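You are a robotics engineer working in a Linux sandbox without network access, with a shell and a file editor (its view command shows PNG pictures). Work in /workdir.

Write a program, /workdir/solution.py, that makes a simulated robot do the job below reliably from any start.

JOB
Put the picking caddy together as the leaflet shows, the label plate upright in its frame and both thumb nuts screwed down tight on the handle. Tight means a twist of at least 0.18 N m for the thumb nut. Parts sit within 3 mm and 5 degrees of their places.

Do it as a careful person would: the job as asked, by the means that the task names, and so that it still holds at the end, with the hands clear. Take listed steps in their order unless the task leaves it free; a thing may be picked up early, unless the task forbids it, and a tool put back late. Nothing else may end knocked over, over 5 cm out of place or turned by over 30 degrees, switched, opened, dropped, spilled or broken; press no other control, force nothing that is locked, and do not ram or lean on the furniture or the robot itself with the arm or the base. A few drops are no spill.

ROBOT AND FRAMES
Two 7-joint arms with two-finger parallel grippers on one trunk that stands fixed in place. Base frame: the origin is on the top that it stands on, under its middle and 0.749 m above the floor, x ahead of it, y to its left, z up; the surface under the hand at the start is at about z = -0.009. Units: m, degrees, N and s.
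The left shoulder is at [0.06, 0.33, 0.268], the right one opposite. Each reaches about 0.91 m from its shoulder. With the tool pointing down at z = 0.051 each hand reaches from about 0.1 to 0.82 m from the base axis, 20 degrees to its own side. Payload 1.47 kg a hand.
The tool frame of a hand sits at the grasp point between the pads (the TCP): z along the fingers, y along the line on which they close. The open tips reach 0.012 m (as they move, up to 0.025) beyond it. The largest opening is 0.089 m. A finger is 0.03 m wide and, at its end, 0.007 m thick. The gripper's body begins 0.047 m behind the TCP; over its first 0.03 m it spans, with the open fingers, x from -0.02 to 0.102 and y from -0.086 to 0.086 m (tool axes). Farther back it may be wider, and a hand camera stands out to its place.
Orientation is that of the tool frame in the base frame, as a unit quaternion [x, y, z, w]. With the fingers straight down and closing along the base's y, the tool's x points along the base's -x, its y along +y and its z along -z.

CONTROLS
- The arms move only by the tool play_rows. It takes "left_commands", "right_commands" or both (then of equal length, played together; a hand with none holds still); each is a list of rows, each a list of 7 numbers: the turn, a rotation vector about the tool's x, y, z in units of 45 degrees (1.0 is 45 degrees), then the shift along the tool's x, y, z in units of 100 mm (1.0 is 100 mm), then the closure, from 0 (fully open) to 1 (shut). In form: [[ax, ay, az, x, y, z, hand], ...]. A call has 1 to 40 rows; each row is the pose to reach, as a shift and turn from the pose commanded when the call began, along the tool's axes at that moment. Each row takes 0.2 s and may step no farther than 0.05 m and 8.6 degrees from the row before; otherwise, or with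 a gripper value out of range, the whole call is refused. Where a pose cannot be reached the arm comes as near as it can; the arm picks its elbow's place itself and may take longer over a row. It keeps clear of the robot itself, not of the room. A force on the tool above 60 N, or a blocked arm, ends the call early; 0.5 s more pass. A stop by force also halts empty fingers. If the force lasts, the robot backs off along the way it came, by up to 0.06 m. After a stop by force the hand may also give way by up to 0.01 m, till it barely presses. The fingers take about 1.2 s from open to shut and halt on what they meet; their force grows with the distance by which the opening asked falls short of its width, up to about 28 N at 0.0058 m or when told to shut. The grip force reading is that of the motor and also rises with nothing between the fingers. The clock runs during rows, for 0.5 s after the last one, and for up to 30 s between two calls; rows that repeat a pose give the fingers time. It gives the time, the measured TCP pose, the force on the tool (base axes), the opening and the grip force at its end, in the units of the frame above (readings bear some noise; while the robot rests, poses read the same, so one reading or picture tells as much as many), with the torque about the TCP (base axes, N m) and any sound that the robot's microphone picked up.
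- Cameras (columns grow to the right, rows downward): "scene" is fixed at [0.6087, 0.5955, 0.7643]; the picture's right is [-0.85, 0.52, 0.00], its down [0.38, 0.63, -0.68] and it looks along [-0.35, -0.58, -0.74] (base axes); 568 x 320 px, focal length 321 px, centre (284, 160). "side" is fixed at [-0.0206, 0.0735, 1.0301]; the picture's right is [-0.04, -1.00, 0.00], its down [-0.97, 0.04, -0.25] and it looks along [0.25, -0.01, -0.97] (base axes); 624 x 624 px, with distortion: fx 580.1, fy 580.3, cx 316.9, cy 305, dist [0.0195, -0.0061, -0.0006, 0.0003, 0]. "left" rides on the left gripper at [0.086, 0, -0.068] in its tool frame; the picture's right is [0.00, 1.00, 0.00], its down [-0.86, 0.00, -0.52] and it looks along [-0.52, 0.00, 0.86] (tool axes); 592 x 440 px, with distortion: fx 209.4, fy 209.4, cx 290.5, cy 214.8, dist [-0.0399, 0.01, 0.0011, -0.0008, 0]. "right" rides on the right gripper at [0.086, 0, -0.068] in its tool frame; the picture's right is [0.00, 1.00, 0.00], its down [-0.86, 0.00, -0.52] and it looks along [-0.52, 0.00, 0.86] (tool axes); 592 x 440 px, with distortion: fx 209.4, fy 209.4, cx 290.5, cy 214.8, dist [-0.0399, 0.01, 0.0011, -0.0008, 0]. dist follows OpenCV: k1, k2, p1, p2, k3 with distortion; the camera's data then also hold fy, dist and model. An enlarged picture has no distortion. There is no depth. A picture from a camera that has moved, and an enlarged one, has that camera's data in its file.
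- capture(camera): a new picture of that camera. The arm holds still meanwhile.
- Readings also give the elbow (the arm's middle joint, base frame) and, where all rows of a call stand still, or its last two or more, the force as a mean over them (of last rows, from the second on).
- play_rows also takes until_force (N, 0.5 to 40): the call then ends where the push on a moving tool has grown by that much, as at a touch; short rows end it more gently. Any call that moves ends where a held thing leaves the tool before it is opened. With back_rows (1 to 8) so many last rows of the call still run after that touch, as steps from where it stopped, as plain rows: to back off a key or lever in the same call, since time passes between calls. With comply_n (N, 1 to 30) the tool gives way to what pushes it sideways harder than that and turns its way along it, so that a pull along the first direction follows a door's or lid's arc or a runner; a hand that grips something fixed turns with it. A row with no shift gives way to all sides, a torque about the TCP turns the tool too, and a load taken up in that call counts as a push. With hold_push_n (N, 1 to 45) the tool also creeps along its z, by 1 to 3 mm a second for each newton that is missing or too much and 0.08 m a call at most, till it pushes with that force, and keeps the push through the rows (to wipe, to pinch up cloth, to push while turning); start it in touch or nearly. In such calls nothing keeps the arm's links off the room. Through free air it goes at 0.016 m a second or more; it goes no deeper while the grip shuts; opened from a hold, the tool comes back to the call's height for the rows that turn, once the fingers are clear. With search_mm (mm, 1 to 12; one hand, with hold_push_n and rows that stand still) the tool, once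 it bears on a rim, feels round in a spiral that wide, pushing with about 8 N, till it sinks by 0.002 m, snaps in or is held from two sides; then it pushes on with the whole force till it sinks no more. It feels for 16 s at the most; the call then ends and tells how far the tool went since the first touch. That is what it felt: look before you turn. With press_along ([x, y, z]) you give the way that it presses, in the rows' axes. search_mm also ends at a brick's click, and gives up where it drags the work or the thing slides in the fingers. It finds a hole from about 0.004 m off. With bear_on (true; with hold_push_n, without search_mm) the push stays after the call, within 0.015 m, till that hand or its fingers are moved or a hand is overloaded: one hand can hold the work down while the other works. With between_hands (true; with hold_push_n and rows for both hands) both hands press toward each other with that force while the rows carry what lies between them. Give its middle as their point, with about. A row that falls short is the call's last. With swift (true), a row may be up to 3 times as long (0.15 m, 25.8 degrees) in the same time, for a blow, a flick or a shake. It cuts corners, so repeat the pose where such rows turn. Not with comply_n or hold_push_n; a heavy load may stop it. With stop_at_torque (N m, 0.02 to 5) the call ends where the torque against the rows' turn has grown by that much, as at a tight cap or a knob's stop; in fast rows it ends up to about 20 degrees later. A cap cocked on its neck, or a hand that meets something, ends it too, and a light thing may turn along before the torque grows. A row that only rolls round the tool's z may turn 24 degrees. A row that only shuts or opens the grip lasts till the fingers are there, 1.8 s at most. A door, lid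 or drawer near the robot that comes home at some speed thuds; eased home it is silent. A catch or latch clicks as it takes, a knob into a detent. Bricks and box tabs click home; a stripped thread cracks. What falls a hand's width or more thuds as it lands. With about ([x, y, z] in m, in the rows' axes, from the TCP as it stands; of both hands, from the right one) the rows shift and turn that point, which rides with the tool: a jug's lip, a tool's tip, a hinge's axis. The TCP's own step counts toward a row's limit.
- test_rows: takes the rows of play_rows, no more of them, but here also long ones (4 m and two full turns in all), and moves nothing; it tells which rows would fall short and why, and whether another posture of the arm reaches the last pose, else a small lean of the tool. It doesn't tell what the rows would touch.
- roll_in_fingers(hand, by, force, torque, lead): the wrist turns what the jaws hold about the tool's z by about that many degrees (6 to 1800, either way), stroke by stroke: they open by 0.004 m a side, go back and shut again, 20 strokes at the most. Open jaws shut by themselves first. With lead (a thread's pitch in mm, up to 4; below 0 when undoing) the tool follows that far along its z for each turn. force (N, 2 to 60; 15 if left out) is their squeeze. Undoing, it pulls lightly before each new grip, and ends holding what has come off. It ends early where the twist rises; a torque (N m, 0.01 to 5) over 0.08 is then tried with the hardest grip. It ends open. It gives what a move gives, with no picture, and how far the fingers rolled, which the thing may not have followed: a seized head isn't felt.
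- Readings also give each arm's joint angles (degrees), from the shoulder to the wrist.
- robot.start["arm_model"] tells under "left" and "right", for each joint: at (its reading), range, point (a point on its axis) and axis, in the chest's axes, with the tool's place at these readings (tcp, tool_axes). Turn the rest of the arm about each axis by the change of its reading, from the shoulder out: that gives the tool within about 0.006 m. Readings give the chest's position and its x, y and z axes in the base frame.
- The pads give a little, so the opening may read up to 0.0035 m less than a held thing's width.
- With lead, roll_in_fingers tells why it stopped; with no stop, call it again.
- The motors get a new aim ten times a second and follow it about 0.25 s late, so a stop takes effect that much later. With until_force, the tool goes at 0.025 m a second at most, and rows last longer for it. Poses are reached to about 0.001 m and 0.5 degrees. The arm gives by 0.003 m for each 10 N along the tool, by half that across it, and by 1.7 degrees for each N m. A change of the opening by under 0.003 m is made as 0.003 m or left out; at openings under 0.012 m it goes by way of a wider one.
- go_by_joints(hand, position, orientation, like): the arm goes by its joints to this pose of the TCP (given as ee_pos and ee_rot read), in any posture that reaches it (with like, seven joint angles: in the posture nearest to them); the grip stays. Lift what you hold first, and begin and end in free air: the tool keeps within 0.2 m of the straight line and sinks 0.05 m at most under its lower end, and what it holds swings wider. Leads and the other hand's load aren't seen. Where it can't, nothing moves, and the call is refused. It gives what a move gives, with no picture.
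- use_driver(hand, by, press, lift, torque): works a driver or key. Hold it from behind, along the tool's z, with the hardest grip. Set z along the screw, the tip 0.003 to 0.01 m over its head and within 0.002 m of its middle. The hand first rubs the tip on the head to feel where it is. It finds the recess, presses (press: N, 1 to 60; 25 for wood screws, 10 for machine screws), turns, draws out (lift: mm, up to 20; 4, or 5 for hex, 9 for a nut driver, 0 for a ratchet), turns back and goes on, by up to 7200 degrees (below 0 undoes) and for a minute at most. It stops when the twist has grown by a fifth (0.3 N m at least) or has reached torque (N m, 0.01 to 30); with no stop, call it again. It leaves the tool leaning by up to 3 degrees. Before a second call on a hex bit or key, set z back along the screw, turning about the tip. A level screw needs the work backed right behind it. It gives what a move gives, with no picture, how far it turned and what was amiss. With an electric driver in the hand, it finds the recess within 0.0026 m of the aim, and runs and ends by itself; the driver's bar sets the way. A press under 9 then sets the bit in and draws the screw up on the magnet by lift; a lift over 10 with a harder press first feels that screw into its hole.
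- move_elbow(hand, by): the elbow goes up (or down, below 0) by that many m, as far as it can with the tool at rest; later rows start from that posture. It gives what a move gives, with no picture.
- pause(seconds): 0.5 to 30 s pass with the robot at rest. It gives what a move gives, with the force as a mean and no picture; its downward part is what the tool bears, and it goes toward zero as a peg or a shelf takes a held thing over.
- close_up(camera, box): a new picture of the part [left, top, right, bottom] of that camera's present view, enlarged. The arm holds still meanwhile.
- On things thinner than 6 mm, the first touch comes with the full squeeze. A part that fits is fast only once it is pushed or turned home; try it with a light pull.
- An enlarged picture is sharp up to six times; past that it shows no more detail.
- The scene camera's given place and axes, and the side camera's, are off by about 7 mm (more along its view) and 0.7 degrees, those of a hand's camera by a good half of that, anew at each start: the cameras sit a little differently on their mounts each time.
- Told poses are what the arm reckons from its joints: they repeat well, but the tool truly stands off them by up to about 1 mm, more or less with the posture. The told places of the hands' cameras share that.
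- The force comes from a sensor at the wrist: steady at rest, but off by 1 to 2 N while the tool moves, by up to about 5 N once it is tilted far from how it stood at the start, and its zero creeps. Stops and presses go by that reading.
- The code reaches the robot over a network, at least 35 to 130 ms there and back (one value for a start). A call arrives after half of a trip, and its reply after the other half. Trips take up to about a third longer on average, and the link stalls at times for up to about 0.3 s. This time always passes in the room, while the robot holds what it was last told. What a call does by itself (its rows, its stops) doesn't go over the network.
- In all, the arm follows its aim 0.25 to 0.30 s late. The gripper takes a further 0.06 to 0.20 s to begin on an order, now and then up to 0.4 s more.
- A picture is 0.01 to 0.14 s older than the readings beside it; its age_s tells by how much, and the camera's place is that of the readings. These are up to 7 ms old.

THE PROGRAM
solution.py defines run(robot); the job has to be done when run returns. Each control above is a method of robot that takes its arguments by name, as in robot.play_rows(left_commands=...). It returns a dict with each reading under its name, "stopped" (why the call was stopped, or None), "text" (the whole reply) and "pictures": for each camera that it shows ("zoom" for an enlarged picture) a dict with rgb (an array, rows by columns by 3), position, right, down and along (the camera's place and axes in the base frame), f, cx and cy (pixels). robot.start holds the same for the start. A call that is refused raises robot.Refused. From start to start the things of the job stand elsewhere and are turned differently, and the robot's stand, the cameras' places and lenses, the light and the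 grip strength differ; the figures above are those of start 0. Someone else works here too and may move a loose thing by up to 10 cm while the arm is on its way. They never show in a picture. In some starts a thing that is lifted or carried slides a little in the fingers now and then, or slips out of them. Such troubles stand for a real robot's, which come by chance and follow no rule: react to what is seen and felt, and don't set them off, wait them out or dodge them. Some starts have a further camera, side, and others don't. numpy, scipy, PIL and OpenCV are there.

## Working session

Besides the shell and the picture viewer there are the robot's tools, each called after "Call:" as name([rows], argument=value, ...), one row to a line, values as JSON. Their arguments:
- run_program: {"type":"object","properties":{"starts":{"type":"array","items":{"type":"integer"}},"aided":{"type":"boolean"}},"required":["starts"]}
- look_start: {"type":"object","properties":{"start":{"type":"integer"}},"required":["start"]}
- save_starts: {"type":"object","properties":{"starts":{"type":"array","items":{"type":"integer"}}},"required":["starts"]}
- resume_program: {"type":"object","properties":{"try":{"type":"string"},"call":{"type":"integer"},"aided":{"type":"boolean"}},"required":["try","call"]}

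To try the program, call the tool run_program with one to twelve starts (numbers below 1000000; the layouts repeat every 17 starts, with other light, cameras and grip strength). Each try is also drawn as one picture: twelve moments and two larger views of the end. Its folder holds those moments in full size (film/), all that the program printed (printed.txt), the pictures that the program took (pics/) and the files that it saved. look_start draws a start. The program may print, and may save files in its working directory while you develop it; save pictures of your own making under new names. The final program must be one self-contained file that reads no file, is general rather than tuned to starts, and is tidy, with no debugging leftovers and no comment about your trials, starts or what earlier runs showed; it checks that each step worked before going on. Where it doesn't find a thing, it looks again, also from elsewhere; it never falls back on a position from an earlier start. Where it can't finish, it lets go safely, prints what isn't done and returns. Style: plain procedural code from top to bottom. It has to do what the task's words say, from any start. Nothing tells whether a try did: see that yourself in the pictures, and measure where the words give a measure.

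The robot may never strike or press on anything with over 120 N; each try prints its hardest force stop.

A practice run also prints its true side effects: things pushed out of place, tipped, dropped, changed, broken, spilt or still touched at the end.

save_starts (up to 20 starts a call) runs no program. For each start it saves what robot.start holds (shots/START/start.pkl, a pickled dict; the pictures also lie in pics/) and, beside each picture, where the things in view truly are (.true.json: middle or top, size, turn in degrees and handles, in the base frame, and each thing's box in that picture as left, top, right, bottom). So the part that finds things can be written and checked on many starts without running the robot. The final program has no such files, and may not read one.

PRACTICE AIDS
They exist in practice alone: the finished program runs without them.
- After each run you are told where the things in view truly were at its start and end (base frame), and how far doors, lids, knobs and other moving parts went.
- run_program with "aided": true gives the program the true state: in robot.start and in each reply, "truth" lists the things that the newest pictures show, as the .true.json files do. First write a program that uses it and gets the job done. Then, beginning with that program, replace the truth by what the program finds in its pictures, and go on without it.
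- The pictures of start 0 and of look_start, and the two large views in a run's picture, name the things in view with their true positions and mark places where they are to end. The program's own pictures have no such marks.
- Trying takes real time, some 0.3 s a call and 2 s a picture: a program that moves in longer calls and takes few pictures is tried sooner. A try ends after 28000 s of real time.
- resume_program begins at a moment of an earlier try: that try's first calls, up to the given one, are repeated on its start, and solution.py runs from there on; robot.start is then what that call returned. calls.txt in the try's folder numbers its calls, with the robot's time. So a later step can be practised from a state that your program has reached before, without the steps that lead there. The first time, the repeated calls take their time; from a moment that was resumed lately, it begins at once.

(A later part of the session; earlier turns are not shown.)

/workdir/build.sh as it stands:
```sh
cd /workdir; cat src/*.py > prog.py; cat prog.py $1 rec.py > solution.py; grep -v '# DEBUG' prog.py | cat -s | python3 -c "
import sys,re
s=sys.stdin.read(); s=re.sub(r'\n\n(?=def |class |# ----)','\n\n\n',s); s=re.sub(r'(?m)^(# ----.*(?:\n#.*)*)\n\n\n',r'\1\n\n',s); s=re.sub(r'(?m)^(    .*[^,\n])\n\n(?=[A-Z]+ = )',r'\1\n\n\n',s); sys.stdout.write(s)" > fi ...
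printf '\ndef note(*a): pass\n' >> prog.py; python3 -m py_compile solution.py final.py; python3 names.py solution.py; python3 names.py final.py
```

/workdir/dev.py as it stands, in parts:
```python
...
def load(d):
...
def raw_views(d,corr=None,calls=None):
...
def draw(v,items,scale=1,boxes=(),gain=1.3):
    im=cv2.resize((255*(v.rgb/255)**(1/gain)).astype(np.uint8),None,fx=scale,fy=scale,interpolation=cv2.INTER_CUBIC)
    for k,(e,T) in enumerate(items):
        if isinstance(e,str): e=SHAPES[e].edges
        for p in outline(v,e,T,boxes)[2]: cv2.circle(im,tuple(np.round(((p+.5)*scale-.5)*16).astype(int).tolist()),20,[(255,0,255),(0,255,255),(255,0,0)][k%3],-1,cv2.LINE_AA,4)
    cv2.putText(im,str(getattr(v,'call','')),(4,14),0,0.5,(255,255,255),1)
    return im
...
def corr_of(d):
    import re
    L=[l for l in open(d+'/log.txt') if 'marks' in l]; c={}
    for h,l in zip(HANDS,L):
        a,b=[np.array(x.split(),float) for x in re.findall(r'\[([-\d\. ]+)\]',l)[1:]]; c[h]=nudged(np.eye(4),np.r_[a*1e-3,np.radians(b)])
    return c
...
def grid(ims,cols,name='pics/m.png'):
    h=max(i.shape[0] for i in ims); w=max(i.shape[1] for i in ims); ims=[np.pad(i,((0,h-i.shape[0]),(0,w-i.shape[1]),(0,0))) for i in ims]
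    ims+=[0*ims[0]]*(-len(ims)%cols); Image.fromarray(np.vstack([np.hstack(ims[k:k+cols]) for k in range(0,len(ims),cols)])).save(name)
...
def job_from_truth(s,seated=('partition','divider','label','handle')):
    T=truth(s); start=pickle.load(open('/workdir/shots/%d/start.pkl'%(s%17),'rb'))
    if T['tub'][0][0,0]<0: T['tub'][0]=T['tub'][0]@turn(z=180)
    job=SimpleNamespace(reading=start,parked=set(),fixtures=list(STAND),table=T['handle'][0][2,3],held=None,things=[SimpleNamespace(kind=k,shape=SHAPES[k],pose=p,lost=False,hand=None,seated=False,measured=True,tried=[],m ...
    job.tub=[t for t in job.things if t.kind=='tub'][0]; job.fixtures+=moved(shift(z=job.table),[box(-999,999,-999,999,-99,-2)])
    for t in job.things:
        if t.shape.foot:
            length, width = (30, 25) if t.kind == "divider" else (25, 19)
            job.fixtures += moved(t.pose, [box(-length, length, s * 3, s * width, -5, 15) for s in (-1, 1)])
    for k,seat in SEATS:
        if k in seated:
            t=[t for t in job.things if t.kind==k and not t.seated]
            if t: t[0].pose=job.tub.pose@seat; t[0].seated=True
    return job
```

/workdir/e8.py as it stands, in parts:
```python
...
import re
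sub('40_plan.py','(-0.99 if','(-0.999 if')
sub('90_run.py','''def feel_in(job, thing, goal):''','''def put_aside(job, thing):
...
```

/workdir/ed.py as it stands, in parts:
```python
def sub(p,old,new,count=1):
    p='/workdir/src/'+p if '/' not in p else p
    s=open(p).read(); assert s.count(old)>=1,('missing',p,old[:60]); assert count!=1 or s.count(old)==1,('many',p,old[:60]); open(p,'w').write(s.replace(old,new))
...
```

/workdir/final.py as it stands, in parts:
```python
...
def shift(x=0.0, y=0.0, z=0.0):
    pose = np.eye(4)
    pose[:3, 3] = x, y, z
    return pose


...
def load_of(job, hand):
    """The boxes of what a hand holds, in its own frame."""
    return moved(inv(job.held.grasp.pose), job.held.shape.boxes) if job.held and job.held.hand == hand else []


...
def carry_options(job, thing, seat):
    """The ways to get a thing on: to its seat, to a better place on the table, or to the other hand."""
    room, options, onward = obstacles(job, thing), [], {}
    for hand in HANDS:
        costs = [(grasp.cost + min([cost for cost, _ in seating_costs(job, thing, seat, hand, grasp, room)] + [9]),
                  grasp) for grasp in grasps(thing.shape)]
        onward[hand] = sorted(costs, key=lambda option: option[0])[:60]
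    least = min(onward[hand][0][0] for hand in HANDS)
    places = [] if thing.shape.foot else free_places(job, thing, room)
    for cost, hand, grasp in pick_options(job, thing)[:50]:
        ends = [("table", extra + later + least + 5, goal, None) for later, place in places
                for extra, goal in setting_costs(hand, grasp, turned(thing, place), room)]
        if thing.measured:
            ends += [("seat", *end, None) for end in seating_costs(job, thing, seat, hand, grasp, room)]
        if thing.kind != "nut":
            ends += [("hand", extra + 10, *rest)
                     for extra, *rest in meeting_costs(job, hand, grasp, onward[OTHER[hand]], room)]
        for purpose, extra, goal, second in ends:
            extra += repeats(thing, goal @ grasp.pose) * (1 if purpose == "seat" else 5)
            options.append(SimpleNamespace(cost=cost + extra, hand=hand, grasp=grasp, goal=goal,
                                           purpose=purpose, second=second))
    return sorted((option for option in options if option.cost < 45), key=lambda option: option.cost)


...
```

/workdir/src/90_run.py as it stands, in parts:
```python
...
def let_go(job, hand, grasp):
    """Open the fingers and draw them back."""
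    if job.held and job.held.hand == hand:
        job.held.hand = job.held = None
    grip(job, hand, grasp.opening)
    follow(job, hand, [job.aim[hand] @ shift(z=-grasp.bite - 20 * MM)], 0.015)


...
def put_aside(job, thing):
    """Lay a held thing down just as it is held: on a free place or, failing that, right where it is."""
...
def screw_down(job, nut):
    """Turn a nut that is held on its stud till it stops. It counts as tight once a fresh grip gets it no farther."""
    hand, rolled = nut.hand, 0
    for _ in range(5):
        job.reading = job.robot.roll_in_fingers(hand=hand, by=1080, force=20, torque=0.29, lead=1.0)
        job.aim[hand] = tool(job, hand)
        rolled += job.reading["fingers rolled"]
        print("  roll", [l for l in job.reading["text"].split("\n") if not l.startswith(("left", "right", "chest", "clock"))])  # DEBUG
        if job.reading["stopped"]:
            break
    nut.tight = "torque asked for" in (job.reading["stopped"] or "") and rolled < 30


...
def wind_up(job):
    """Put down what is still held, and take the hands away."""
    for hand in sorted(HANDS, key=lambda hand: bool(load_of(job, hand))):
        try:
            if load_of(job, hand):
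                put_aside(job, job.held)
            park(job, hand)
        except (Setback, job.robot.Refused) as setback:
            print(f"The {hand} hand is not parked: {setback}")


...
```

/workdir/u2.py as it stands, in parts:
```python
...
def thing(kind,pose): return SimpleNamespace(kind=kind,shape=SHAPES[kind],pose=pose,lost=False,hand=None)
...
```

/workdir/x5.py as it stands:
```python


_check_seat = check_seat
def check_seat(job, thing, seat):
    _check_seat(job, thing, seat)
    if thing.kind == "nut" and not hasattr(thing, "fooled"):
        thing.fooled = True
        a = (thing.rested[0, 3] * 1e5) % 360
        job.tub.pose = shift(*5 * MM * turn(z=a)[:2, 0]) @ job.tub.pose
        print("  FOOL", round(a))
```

```bash
cd /workdir && for s in 15 6 12 9; do echo "== $s"; sed -n '/DONE handle/,$p' runs/038_start$s/log.txt | grep -E "stud|FOOL|down|press|feel|Setback|DONE|stuck" | sed -E 's/\] \[-?[0-9.]+, .*/]/' | cut -c1-80 | head -32 | tr '\n' ';' | tr -s ' '; echo; done; python3 tb.py 038 600 | cut -c1-700
```

```text
== 15
[302] DONE handle;[320] stud [-0.4 -0.1] 0.8;[320] FOOL 163;[323] down [-0.5 -0.1 12.9];[324] press [ 0.9 1.4 13.1];[325] down [ 0.2 0.4 13.1];[326] feel [ 4.7 -1.3 7. ];[380] Setback with the nut: it is not in its place;[717] Setback with the nut: it slipped out of the fingers;
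== 6
[323] DONE handle;[341] stud [ 0.2 -1.2] 0.79;[341] FOOL 255;[344] down [ 0.9 0.8 11.1];[345] press [ 1.9 1.6 10.9];[346] down [ 2. 1.6 11. ];[347] feel [10.8 -3.8 -0.8];[348] spy stuck [-0.4 -0.5 -0.5] tilt 1 in tub [ 5.2 -119.8 85.7];[350] stud [1.5 5.7] 0.77;[353] down [-0.3 -0.2 5.8];[406] DONE nut;[423] stud [-1.8 0.3] 0.81;[423] FOOL 163;[426] down [ 0.7 -0.3 12. ];[427] press [ 2.6 -0.8 11.8];[428] down [ 1.6 -0.5 12. ];[429] feel [ 2.1 -4.2 5.9];[459] Setback with the nut: it is not in its place;[763] Setback with the nut: it is not in its place;[1010] DONE nut;
== 12
[354] DONE handle;[373] stud [0.1 0.3] 0.8;[373] FOOL 120;[376] down [ 0.6 0.4 12. ];[377] press [ 1.7 1.1 11.9];[378] down [ 1.6 0.7 11.9];[379] feel [ 2.4 -2.1 5.7];[431] DONE nut;[448] stud [-0. -5.] 0.69;[448] FOOL 357;[451] down [ 0.7 -0.6 12.1];[452] press [ 1.4 -0.7 12.5];[453] down [ 1.4 -0.5 12.5];[454] feel [-2.7 3.8 6.2];[507] DONE nut;
== 9
[308] DONE handle;[326] stud [0.3 1.6] 0.85;[326] FOOL 60;[329] down [ 0.6 -0.7 11.7];[330] press [ 1.2 -0.7 11.7];[331] down [ 1.1 -1.2 12. ];[332] feel [11.1 0.9 0. ];[333] spy stuck [0.2 0.3 0.1] tilt 2 in tub [ 7.6 -101.4 85.9];[335] stud [-4.6 -4.8] 0.86;[338] down [ 0.2 -0.3 5.9];[393] DONE nut;[738] down [-0.5 -0.6 -0.7];[757] stud [0.2 0.6] 0.82;[757] FOOL 2;[760] down [ 0.3 -0.2 10.9];[761] press [-0.1 -1.2 10.9];[762] down [ 0.5 -0.2 10.7];[763] feel [4.9 0.9 4.6];[770] Setback with the nut: it is not in its place;[842] DONE nut;
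== 038_start6 done 9 calls 1012
  nut: 409@Rseat0f 440@Rseat0 nut?0.14/0.52 <it is not in its place>s*13 FORCE@688vsss=(0.25,-0.12,0.08)t1/0.39 746@Rseat1 nut?0.14/0.37 <it is not in its place>s*16=(0.25,-0.12,0.08)t0/0.39 DONE
== 038_start9 done 9 calls 844
   551@NUDGEsv=(0.15,-0.30,0.00)t4/0.54 723@Rtable14 743@Rseat0f nut?0.24/0.76 <it is not in its place>sv=(0.30,0.03,0.09)t2/0.54 801@Rseat0 824@Rseat0 DONE
== 038_start12 done 9 calls 510
  hand: 275@Rseat0 SLIPsv=(0.21,-0.54,0.02)t0/0.69 320@Rseat0 DONE
== 038_start15 done 7 calls 1038
  nut: 306@Rseat0f 337@Rseat0 363@Lseat0 nut?0.15/0.83 <it is not in its place>s*16=(0.27,0.07,0.08)t180/0.37 705@Rtable25 SLIPs*16 [1035] The nut is nowhere to be seen. [1038] Not done: nut, nut
```

```bash
cd /workdir && cat runs/02[5-8]_*/log.txt runs/03[278]_*/log.txt | grep " roll " | sed -E 's/^\[[0-9]+\] +//; s/-?[0-9]+(\.[0-9]+)?/N/g' | sort | uniq -c | sort -rn | cut -c1-420; sed -n '/^def carry_out/,/^def wind_up/p' src/90_run.py; grep -n "tight=False" src/*.py mock.py
```

```text
    208 roll ['fingers rolled: N', 'strokes: N', 'stopped: the twist at the wrist rose to the torque asked for']
    205 roll ['fingers rolled: N', 'strokes: N']
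      5 roll ['hardest press of base, trunk or arm so far: N N', 'stops so far: N', 'fingers rolled: N', 'strokes: N', 'stopped: the twist at the wrist rose to the torque asked for']
      4 roll ['hardest press of base, trunk or arm so far: N N', 'stops so far: N', 'fingers rolled: N', 'strokes: N']
      2 roll ['the right wrist leant on something, up to N N', 'fingers rolled: N', 'strokes: N']
      2 roll ['stops so far: N, the hardest at N N', 'fingers rolled: N', 'strokes: N']
      2 roll ['stops so far: N, the hardest at N N', 'fingers rolled: N', 'strokes: N', 'stopped: the twist at the wrist rose to the torque asked for']
      1 roll ['stops so far: N', 'fingers rolled: N', 'strokes: N', 'stopped: the twist at the wrist rose to the torque asked for']
def carry_out(job, thing, seat, plan):
    """Take a thing and, as planned, hold it out, set it down, put it in its seat or screw it down there."""
    hand, resting = plan.hand, not thing.hand
    on_stud = thing.kind == "nut" and has_entered(job, thing, seat)
    if hand != thing.hand:
        take(job, thing, hand, plan.grasp)
    if resting and not on_stud:
        lift(job, thing)
    park(job, OTHER[hand])
    if not on_stud:
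        raise_elbow(job, hand)
    if plan.purpose == "hand":
        hold_out(job, thing, plan.goal, plan.second)
    elif plan.purpose == "table":
        set_down(job, thing, plan.goal)
    else:
        seat = inv(job.tub.pose) @ plan.goal
        if on_stud:
            screw_down(job, thing)
        else:
            insert(job, thing, seat)
        let_go(job, hand, thing.grasp)
        thing.pose = job.tub.pose @ seat
        freedom = {"nut": leeway(2, 2, 8, 0, 0, 22),
                   "handle": leeway(2, 2, 6, 0, 1, 1)}.get(thing.kind, leeway(1, 2, 5, 0, 0, 2))
        if not best_fit(job, thing, look_twice(job, hand, thing), freedom, tries=16):
            thing.lost = True
            raise Setback("it is not in its place")
        spy(job, hand, thing, "in")  # DEBUG


def install(job, thing, seat):
    """Get a thing into its seat, whatever befalls it on the way. Tells whether it is there."""
    looked_again = False
    for _ in range(20):
        try:
            if thing.lost and thing.hand:
                put_aside(job, thing)
            if thing.lost and not search(job, thing):
                print(f"The {thing.kind} is nowhere to be seen.")
                return False
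            if is_seated(job, thing, seat):
                print("DONE", thing.kind)  # DEBUG
                thing.pose, thing.seated = job.tub.pose @ seat, True
                return True
            plan = plan_carry(job, thing, seat)
            if plan:
                carry_out(job, thing, seat, plan)
            elif thing.hand:
                put_aside(job, thing)
            elif not push(job, thing):
                print(f"No hand can get at the {thing.kind}.")
                if looked_again:
                    return False
                thing.lost = looked_again = True
        except (Setback, job.robot.Refused) as setback:
            print(f"Setback with the {thing.kind}: {setback}")
    return False


def wind_up(job):
src/50_look.py:60:                hand=None, seated=False, tight=False, measured=True, tried=[], missed=[]))
```

```bash
cd /workdir && python3 - <<'E'
from ed import sub, fn
sub('50_look.py', "seated=False, tight=False,", "seated=False, threaded=False, tight=False,")
sub('90_run.py', '''    nut.tight = "torque asked for" in (job.reading["stopped"] or "") and rolled < 30
''', '''    at_torque = "torque asked for" in (job.reading["stopped"] or "")
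    nut.threaded, nut.tight = nut.threaded or at_torque, at_torque and rolled < 30
''')
sub('90_run.py', '''on_stud = thing.kind == "nut" and has_entered''', '''on_stud = thing.threaded or thing.kind == "nut" and has_entered''')
sub('90_run.py', '''        let_go(job, hand, thing.grasp)
        thing.pose = job.tub.pose @ seat
''', '''        let_go(job, hand, thing.grasp)
        if thing.kind == "nut":
            job.tub.pose = shift(*(thing.pose - job.tub.pose @ seat)[:2, 3]) @ job.tub.pose
        thing.pose = job.tub.pose @ seat
''')
sub('90_run.py', '''    """Get a thing into its seat, whatever befalls it on the way. Tells whether it is there."""
''', '''    """Get a thing into its seat, whatever befalls it on the way. Tells whether it is there.

    A nut that is on its thread is never lifted or pushed, for the tub would go with it."""
''')
sub('90_run.py', '''            if thing.lost and thing.hand:
''', '''            if thing.lost and thing.threaded:
                thing.lost = thing.tight = False
            if thing.lost and thing.hand:
''')
sub('90_run.py', '''            elif thing.hand:
                put_aside(job, thing)
''', '''            elif thing.threaded:
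                return False
            elif thing.hand:
                put_aside(job, thing)
''')
sub('90_run.py', '''            if load_of(job, hand):
                put_aside(job, job.held)
''', '''            if load_of(job, hand) and job.held.threaded:
                let_go(job, hand, job.held.grasp)
            if load_of(job, hand):
                put_aside(job, job.held)
''')
sub('40_plan.py', "places = [] if thing.shape.foot else", "places = [] if thing.shape.foot or thing.threaded else")
E
sed -i 's/seated=False,measured=True/seated=False,threaded=False,tight=False,measured=True/' dev.py
sh build.sh x5.py; awk 'length>120' final.py | wc -l
```

```text
0
```

Call:
run_program(starts=[15,6,1,4,13,16], aided=true)

```text
start 15: the program ran to its end; ended at 1014 s after 481 calls; force stops 0; side effects: none; picture: runs/039_start15/film.png
truly, at the start (base frame, m): long partition middle [0.378, -0.083, 0.032], turned -85.0 degrees; short divider middle [0.283, 0.531, 0.031], turned 5.0 degrees; short divider middle [0.288, 0.481, 0.031], turned 5.0 degrees; short divider middle [0.292, 0.431, 0.031], turned 5.0 degrees; short divider middle [0.296, 0.381, 0.031], turned 5.0 degrees; label plate middle [0.182, 0.426, 0.024], turned -85.0 degrees; carry handle middle [0.109, -0.12, 0.026], turned -83.0 degrees; thumb nut middle [0.116, 0.093, 0.002], turned 46.0 degrees; thumb nut middle [0.304, -0.044, 0.002], turned 77.0 degrees; leaflet middle [0.553, 0.154, 0.126], turned -81.0 degrees; caddy tub middle [0.25, 0.181, 0.039], turned -85.0 degrees
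truly, at the end (base frame, m): long partition middle [0.255, 0.18, 0.031], turned -85.0 degrees; short divider middle [0.212, 0.219, 0.03], turned 5.0 degrees; short divider middle [0.291, 0.227, 0.03], turned 6.0 degrees; short divider middle [0.22, 0.135, 0.03], turned 5.0 degrees; short divider middle [0.299, 0.142, 0.03], turned 6.0 degrees; label plate middle [0.174, 0.173, 0.053], turned 95.0 degrees; carry handle middle [0.254, 0.181, 0.098], turned -85.0 degrees; thumb nut middle [0.245, 0.291, 0.08], turned -15.0 degrees; thumb nut middle [0.265, 0.071, 0.08], turned 76.0 degrees
[481] The caddy is put together.

start 6: the program ran to its end; ended at 1519 s after 1028 calls; force stops 0; side effects: none; picture: runs/039_start6/film.png
truly, at the start (base frame, m): long partition middle [0.353, -0.503, 0.029], turned -90.0 degrees; short divider middle [0.313, 0.117, 0.028], turned 0.0 degrees; short divider middle [0.313, 0.067, 0.028], turned 0.0 degrees; short divider middle [0.313, 0.017, 0.028], turned 0.0 degrees; short divider middle [0.313, -0.033, 0.028], turned 0.0 degrees; label plate middle [0.203, 0.022, 0.021], turned -90.0 degrees; carry handle middle [0.046, -0.544, 0.023], turned -128.0 degrees; thumb nut middle [0.394, -0.233, -0.001], turned 80.0 degrees; thumb nut middle [0.262, -0.474, -0.001], turned 30.0 degrees; leaflet middle [0.57, -0.165, 0.123], turned -77.0 degrees; caddy tub middle [0.249, -0.228, 0.036], turned -90.0 degrees
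truly, at the end (base frame, m): long partition middle [0.254, -0.229, 0.028], turned 90.0 degrees; short divider middle [0.214, -0.188, 0.027], turned 0.0 degrees; short divider middle [0.293, -0.187, 0.027], turned 1.0 degrees; short divider middle [0.215, -0.272, 0.027], turned 0.0 degrees; short divider middle [0.294, -0.271, 0.027], turned 1.0 degrees; label plate middle [0.171, -0.23, 0.05], turned -90.0 degrees; carry handle middle [0.254, -0.23, 0.095], turned -90.0 degrees; thumb nut middle [0.253, -0.119, 0.077], turned 112.0 degrees; thumb nut middle [0.254, -0.339, 0.077], turned -28.0 degrees
[1028] The caddy is put together.

start 1: the program ran to its end; ended at 287 s after 175 calls; force stops 0; side effects: none; picture: runs/039_start1/film.png
truly, at the start (base frame, m): long partition middle [0.375, -0.181, 0.029], turned -89.0 degrees; short divider middle [0.321, 0.438, 0.028], turned 1.0 degrees; short divider middle [0.322, 0.388, 0.028], turned 1.0 degrees; short divider middle [0.323, 0.338, 0.028], turned 1.0 degrees; short divider middle [0.324, 0.288, 0.028], turned 1.0 degrees; label plate middle [0.213, 0.34, 0.021], turned -89.0 degrees; carry handle middle [0.27, -0.206, 0.023], turned -83.0 degrees; thumb nut middle [0.13, 0.018, -0.001], turned 30.0 degrees; thumb nut middle [0.095, -0.193, -0.001], turned 72.0 degrees; leaflet middle [0.5, 0.15, 0.123], turned -89.0 degrees; caddy tub middle [0.265, 0.091, 0.036], turned -89.0 degrees
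truly, at the end (base frame, m): long partition middle [0.268, 0.091, 0.028], turned -89.0 degrees; short divider middle [0.321, 0.438, 0.028], turned 1.0 degrees; short divider middle [0.322, 0.388, 0.028], turned 1.0 degrees; short divider middle [0.323, 0.338, 0.028], turned 1.0 degrees; short divider middle [0.36, 0.246, 0.005], turned -18.0 degrees; label plate middle [0.213, 0.34, 0.021], turned -89.0 degrees; carry handle middle [0.27, -0.206, 0.023], turned -83.0 degrees; thumb nut middle [0.13, 0.018, -0.001], turned 30.0 degrees; thumb nut middle [0.095, -0.193, -0.001], turned 72.0 degrees
[175] Not done: divider, divider, divider, divider, label, handle, nut, nut

start 4: the program ran to its end; ended at 969 s after 477 calls; force stops 0; side effects: none; picture: runs/039_start4/film.png
truly, at the start (base frame, m): long partition middle [0.333, -0.226, 0.033], turned -96.0 degrees; short divider middle [0.358, 0.395, 0.031], turned -6.0 degrees; short divider middle [0.353, 0.345, 0.031], turned -6.0 degrees; short divider middle [0.348, 0.296, 0.031], turned -6.0 degrees; short divider middle [0.342, 0.246, 0.031], turned -6.0 degrees; label plate middle [0.239, 0.312, 0.024], turned -96.0 degrees; carry handle middle [0.043, -0.174, 0.026], turned 170.0 degrees; thumb nut middle [0.13, 0.114, 0.002], turned 0.0 degrees; thumb nut middle [0.398, -0.196, 0.002], turned 155.0 degrees; caddy tub middle [0.259, 0.059, 0.039], turned -96.0 degrees; leaflet middle [0.593, -0.036, 0.127], turned -89.0 degrees
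truly, at the end (base frame, m): long partition middle [0.262, 0.059, 0.032], turned -96.0 degrees; short divider middle [0.227, 0.105, 0.03], turned -6.0 degrees; short divider middle [0.305, 0.097, 0.03], turned -6.0 degrees; short divider middle [0.218, 0.021, 0.03], turned -6.0 degrees; short divider middle [0.297, 0.013, 0.03], turned -6.0 degrees; label plate middle [0.179, 0.068, 0.053], turned -96.0 degrees; carry handle middle [0.262, 0.059, 0.098], turned -96.0 degrees; thumb nut middle [0.273, 0.169, 0.08], turned -64.0 degrees; thumb nut middle [0.25, -0.05, 0.08], turned 158.0 degrees
[477] The caddy is put together.

start 13: the program ran to its end; ended at 968 s after 513 calls; force stops 0; side effects: none; picture: runs/039_start13/film.png
truly, at the start (base frame, m): long partition middle [0.423, -0.225, 0.03], turned -84.0 degrees; short divider middle [0.32, 0.388, 0.029], turned 6.0 degrees; short divider middle [0.325, 0.338, 0.029], turned 6.0 degrees; short divider middle [0.33, 0.289, 0.029], turned 6.0 degrees; short divider middle [0.335, 0.239, 0.029], turned 6.0 degrees; label plate middle [0.22, 0.282, 0.022], turned -84.0 degrees; carry handle middle [0.354, -0.272, 0.024], turned -101.0 degrees; thumb nut middle [0.169, -0.28, 0.0], turned -168.0 degrees; thumb nut middle [0.228, -0.226, 0.0], turned 64.0 degrees; leaflet middle [0.548, 0.201, 0.124], turned -70.0 degrees; caddy tub middle [0.292, 0.038, 0.037], turned -84.0 degrees
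truly, at the end (base frame, m): long partition middle [0.297, 0.038, 0.029], turned -84.0 degrees; short divider middle [0.253, 0.076, 0.028], turned 6.0 degrees; short divider middle [0.332, 0.084, 0.028], turned 6.0 degrees; short divider middle [0.262, -0.008, 0.028], turned 6.0 degrees; short divider middle [0.34, 0.001, 0.028], turned 6.0 degrees; label plate middle [0.214, 0.03, 0.051], turned -84.0 degrees; carry handle middle [0.297, 0.039, 0.095], turned -84.0 degrees; thumb nut middle [0.308, -0.071, 0.077], turned 169.0 degrees; thumb nut middle [0.284, 0.148, 0.077], turned 69.0 degrees
[513] The caddy is put together.

start 16: the program ran to its end; ended at 1018 s after 527 calls; force stops 0; side effects: none; picture: runs/039_start16/film.png
truly, at the start (base frame, m): long partition middle [0.424, -0.238, 0.033], turned -85.0 degrees; short divider middle [0.326, 0.375, 0.032], turned 5.0 degrees; short divider middle [0.331, 0.325, 0.032], turned 5.0 degrees; short divider middle [0.336, 0.276, 0.032], turned 5.0 degrees; short divider middle [0.34, 0.226, 0.032], turned 5.0 degrees; label plate middle [0.226, 0.27, 0.025], turned -85.0 degrees; carry handle middle [0.384, -0.253, 0.027], turned -86.0 degrees; thumb nut middle [0.128, -0.033, 0.003], turned -149.0 degrees; thumb nut middle [0.312, -0.224, 0.003], turned -121.0 degrees; leaflet middle [0.615, 0.003, 0.127], turned -96.0 degrees; caddy tub middle [0.295, 0.026, 0.04], turned -85.0 degrees
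truly, at the end (base frame, m): long partition middle [0.298, 0.025, 0.032], turned -84.0 degrees; short divider middle [0.254, 0.063, 0.031], turned 6.0 degrees; short divider middle [0.333, 0.071, 0.031], turned 6.0 degrees; short divider middle [0.263, -0.02, 0.031], turned 6.0 degrees; short divider middle [0.341, -0.013, 0.031], turned 6.0 degrees; label plate middle [0.217, 0.017, 0.054], turned -84.0 degrees; carry handle middle [0.299, 0.026, 0.099], turned -84.0 degrees; thumb nut middle [0.288, 0.135, 0.081], turned -58.0 degrees; thumb nut middle [0.309, -0.084, 0.081], turned -111.0 degrees
[527] The caddy is put together.
```

```bash
cd /workdir && python3 tb.py 039 600 | cut -c1-600; tail -14 runs/039_start1/log.txt | cut -c1-220; cat > u10.py <<'E'
from dev import *
d='runs/039_start1'
N=[n for n in pickle.load(open(d+'/notes.pkl','rb')) if n[1]=='verify'][-1]
V=raw_views(d,corr_of(d),set(N[3])); P=N[5][0][1]
S=[n for n in pickle.load(open(d+'/notes.pkl','rb')) if n[1]=='search'][-1]
W=raw_views(d,corr_of(d),set(S[3]))
grid([draw(v,[('divider',P)]) for v in V[:3]+W[:3]],3,'/tmp/m.png')
E
python3 u10.py
```

```text
== 039_start1 done 1 calls 175
  divi: 110@Lseat0 SLIPsv=(0.36,0.25,0.00)t107/0.76 [148] No hand can get at the divider.sv=(0.36,0.25,0.00)t107/0.70 [172] No hand can get at the divider. [175] Not done: divider, divider, divider, divider, label, handle, nut, nut
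== 039_start4 done 9 calls 477
  hand: 286@Rseat7 H?0.24/0.9 DONE
== 039_start6 done 9 calls 1028
  divi: 183@Rseat0 SLIPsv=(0.38,0.08,0.00)t89/0.80 226@Rhand17p 249@Lseat4 DONE
  nut: 447@Rseat2f 486@Rseat4 520@Rseat4 573@Rseat5 623@Rseat7 676@Rseat5 743@Rseat6 803@Rseat5 870@Rseat6 926@Rseat7 DONE
== 039_start13 done 9 calls 513
  divi: 109@Lseat0 FORCE@130 DONE
== 039_start15 done 9 calls 481
== 039_start16 done 9 calls 527
  part: 69@Rseat0 SLIPsv=(0.32,0.01,0.03)t16/0.69 115@Lseat0 DONE
[110]  plan divider left seat0.3 [  0.27  -9.03   0.06 190.69  -0.    -0.  ] [  0.37 -48.27   0.06 229.64  -0.    -0.  ] 1 0.003 [ 0.  0. 64.]
[118]   refit divider  2 [-0.7 -0.3 -0.6] [ 0.  -0.  -0.3] 0.83 0.98
[120]   gripped 0.0026 [0.0, -0.2, 0.0] [-0.2 -0.   0. ]
[123]    play stopped in row 5 (left hand): the held thing left the tool; the commanded pose is now the measured one 242.5 0.3 [-0.5, -0.3, -0.3] 0.0 []
[123] Setback with the divider: it slipped out of the fingers
[136]   search [ 0.32  0.29 -0.01] 4 [0.75, 0.7, 0.49]
[148]   verify [0.36  0.246 0.005] 4 [0.76, 0.75]
[148]   located (0.36,0.25,0.00)t107/0.76
[148] No hand can get at the divider.
[160]   search [ 0.36  0.25 -0.01] 4 [0.8, 0.49, 0.35]
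[172]   verify [0.36  0.246 0.005] 4 [0.7, 0.69]
[172]   located (0.36,0.25,0.00)t107/0.70
[172] No hand can get at the divider.
[175] Not done: divider, divider, divider, divider, label, handle, nut, nut
```

View /tmp/m.png

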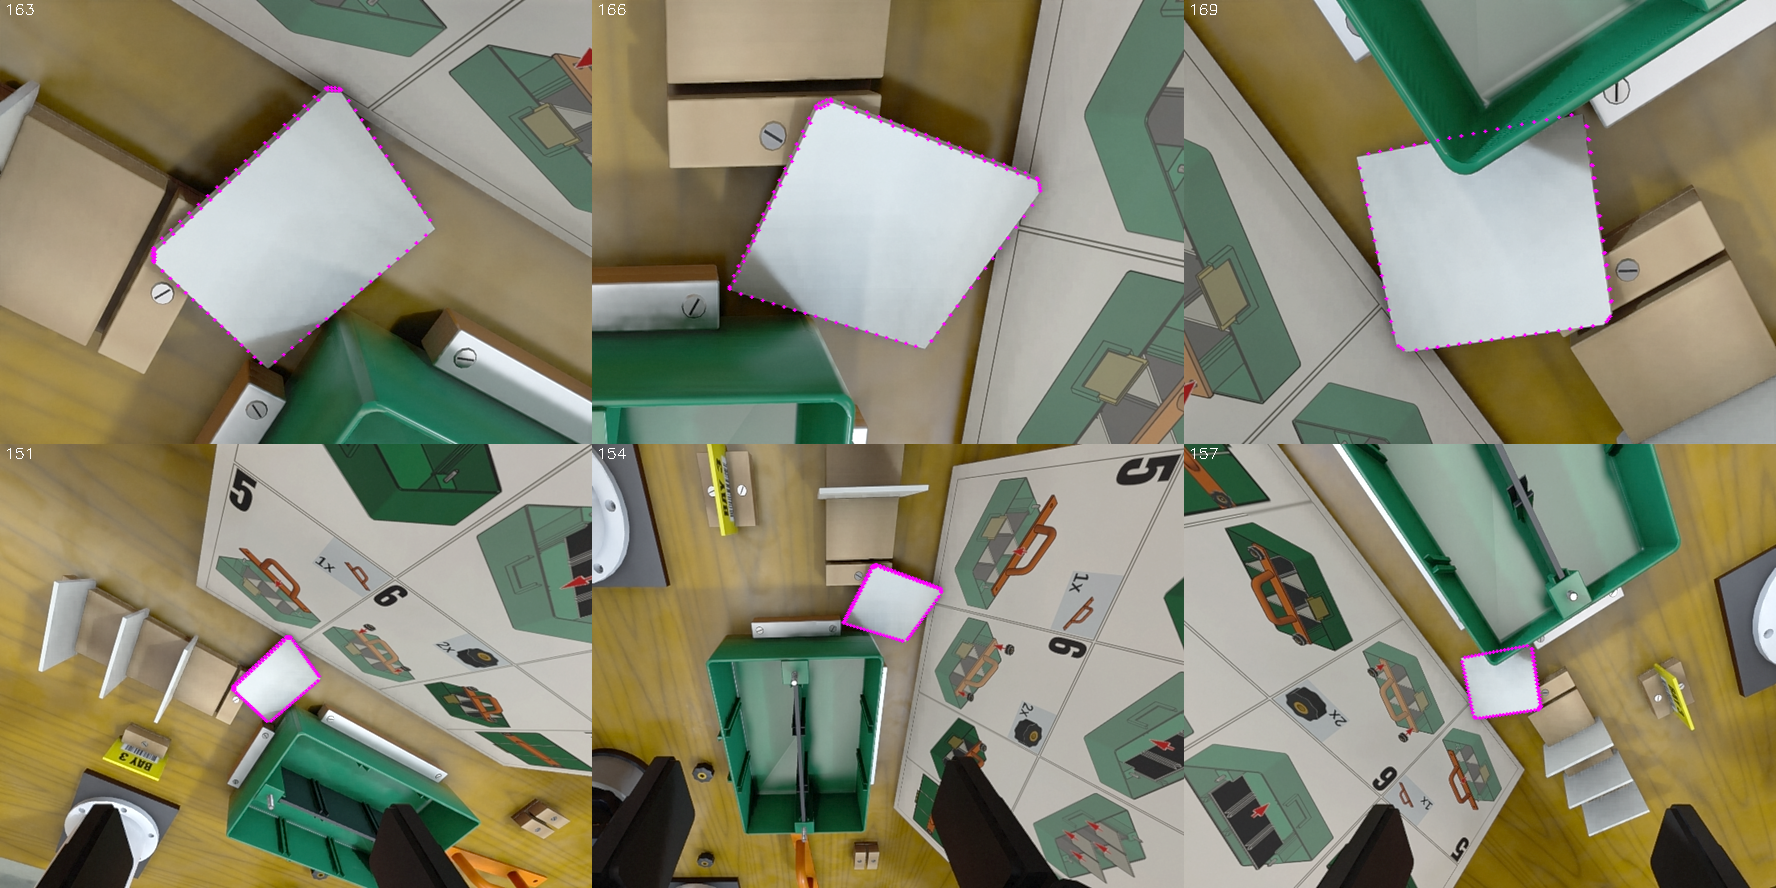

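```bash
cd /workdir && grep -E "^\[(12[5-9]|13[0-3])\]" runs/039_start13/log.txt | cut -c1-200; grep -E "table" runs/039_start6/log.txt | head -1; sed -n '/^\[447\]/,$p' runs/039_start6/log.txt | grep -E "refit|roll|spy in|plan|stud|feel" | sed -E "s/the twist at the wrist rose to the//" | cut -c1-120 | head -40; grep -n FORCE tb.py | cut -c1-250
```

```text
[125]   refit tub  3 [ 0.2  0.9 -0. ] [-0.  -0.  -0.1] 0.43 0.91
[127]   refit divider held 2 [-0.   0.1  0. ] [ 0. -0.  0.] 0.73 0.73
[128]   spy hover [ 1.   1.1 -1.1] tilt 0 in tub [ 41.2 -44.2 128.6]
[129]   down [ 0.2 -0.1 63.2] [-0.3, -0.2, 0.1] [0.02, -0.04, 0.01]
[130]    play  63.6 0.2 [-4.2, 2.8, 13.1] 0.0027 []
[130]   press [ 0.2 -0.3 -0.4] [-4.2, 2.8, 13.1]
[132]    play  4.6 0.4 [0.3, -0.6, 0.1] 0.0181 []
[64] table -0.0085 [-1.9 -0.   0.6  1.8  2.2  1.8 -1.3 -0.6  0.1  0.3  0.8]
[447]  plan nut right seat2.4 [  0.25 -35.47   0.02 185.43  -0.     0.  ] [  0.19  -2.29   0.1  114.54  -0.    -0.  ] 1 
[455]   refit nut  2 [ 0.7 -0.6  0.4] [-0.  -0.  -7.1] 0.56 0.87
[462]   stud [ 0.4 -0.6] 0.81
[463]   refit nut held 1 [ 0.  -0.1 -1.2] [-0.  0.  0.] 0.67 0.82
[468]   feel [12.1 -0.7 -0.2] [0.2, -0.1, 0.8]
[471]   stud [-2.   4.5] 0.8
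[472]   refit nut held 1 [ 0.   0.3 -0.2] [-0.  0.  0.] 0.67 0.8
[481]   refit nut  2 [-0.3  0.4  5.7] [-0.  -0.  -0.2] 0.59 0.85
[482]   spy in [-0.7 -0.4  0.2] tilt 0 in tub [   0.1 -108.6   91.5]
[486]  plan nut right seat4.1 [  0.19  -2.31   0.1  114.39  -0.     0.  ] [  0.19  -2.48   0.1  159.73  -0.    -0.  ] 1 
[493]   refit nut  2 [-0.1  0.3 -0.2] [-0.  0. -0.] 0.59 0.86
[496]   roll ['stops so far: 1', "stopped: the arm was blocked (arm near the robot's body); the commanded pose is now th
[503]   refit nut  2 [ 0.3 -0.2  4.6] [-0.   0.  10.9] 0.56 0.88
[504]   spy in [-0.7  0.1  0.2] tilt 0 in tub [   0.2 -109.4   90.5]
[520]  plan nut right seat4.6 [ 0.19 -2.28  0.1  80.47 -0.    0.  ] [ 0.19 -2.24  0.1  69.48 -0.   -0.  ] 4 0.027 [ 0.  
[527]   refit nut  2 [-0.   0.6 -0.5] [-0.   0.   0.2] 0.52 0.88
[530]   roll ['stops so far: 1', 'fingers rolled: 260.0', 'strokes: 8']
[531]   roll ['stops so far: 1', 'fingers rolled: 0.0', 'strokes: 0', 'stopped: the wrist has no room to roll']
[538]   refit nut  2 [-1.5 -0.6  4.1] [-0.  -0.  20.7] 0.55 0.83
[539]   spy in [-0.7  0.5  0.6] tilt 0 in tub [  -1.1 -109.8   89.5]
[573]  plan nut right seat5.6 [ 0.19 -2.3   0.1  90.29 -0.   -0.  ] [ 0.19 -2.11  0.1  69.36 -0.   -0.  ] 7 0.027 [ 0.  
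[580]   refit nut  2 [ 0.3 -0.  -0.1] [-0.   0.   0.9] 0.45 0.85
[583]   roll ['stops so far: 1', 'fingers rolled: 300.0', 'strokes: 9']
[584]   roll ['stops so far: 1', 'fingers rolled: 0.0', 'strokes: 0', 'stopped: the wrist has no room to roll']
[591]   refit nut  2 [-1.4 -0.6  3.3] [ -0.   -0.  -10.4] 0.55 0.86
[592]   spy in [-0.6  0.1  0.9] tilt 0 in tub [  -0.9 -110.3   88.5]
[623]  plan nut right seat7.1 [ 0.19 -2.5   0.1  59.37 -0.   -0.  ] [ 0.19 -2.3   0.1  69.55 -0.   -0.  ] 7 0.027 [ 0.  
[630]   refit nut  2 [0.  0.  0.1] [ 0.   0.  -0.2] 0.53 0.86
[633]   roll ['stops so far: 1', 'fingers rolled: 0.0', 'strokes: 0', 'stopped: the wrist has no room to roll']
[640]   refit nut  2 [0.3 0.5 3. ] [ -0.    0.  -10.4] 0.54 0.85
[641]   spy in [ 0.  -0.3  0.5] tilt 0 in tub [   0.5 -109.7   88.5]
[676]  plan nut right seat5.4 [  0.19  -2.33   0.1  104.22  -0.     0.  ] [  0.19  -2.49   0.1  114.74  -0.    -0.  ] 6 
[683]   refit nut  2 [-0.  -0.1  0.2] [-0.   0.  -0.1] 0.59 0.86
[686]   roll ['stops so far: 2', "stopped: the arm was blocked (arm near the robot's body); the commanded pose is now th
[693]   refit nut  2 [0.2 0.1 2. ] [ 0.   0.  10.9] 0.45 0.88
[694]   spy in [ 0.1 -0.1 -0.5] tilt 0 in tub [   0.2 -110.    88.5]
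[743]  plan nut right seat6.3 [  0.19  -2.35   0.1  125.51  -0.     0.  ] [  0.19  -2.37   0.1  114.62  -0.    -0.  ] 7 
[750]   refit nut  2 [ 0.1 -0.3  0.8] [-0.   0.  -0.3] 0.59 0.84
[753]   roll ['stops so far: 2', 'fingers rolled: 330.0', 'strokes: 7', 'stopped: the grip shut on nothing']
[760]   refit nut  2 [ 2.1 -0.7  0.8] [  0.    0.  -12.5] 0.56 0.85
15:        elif p[1]=='play' and 'stopped' not in l and max(abs(float(x)) for x in re.findall(r'\[([^\]]*)\]',l)[1].split(','))>13: t=' FORCE@'+n
```

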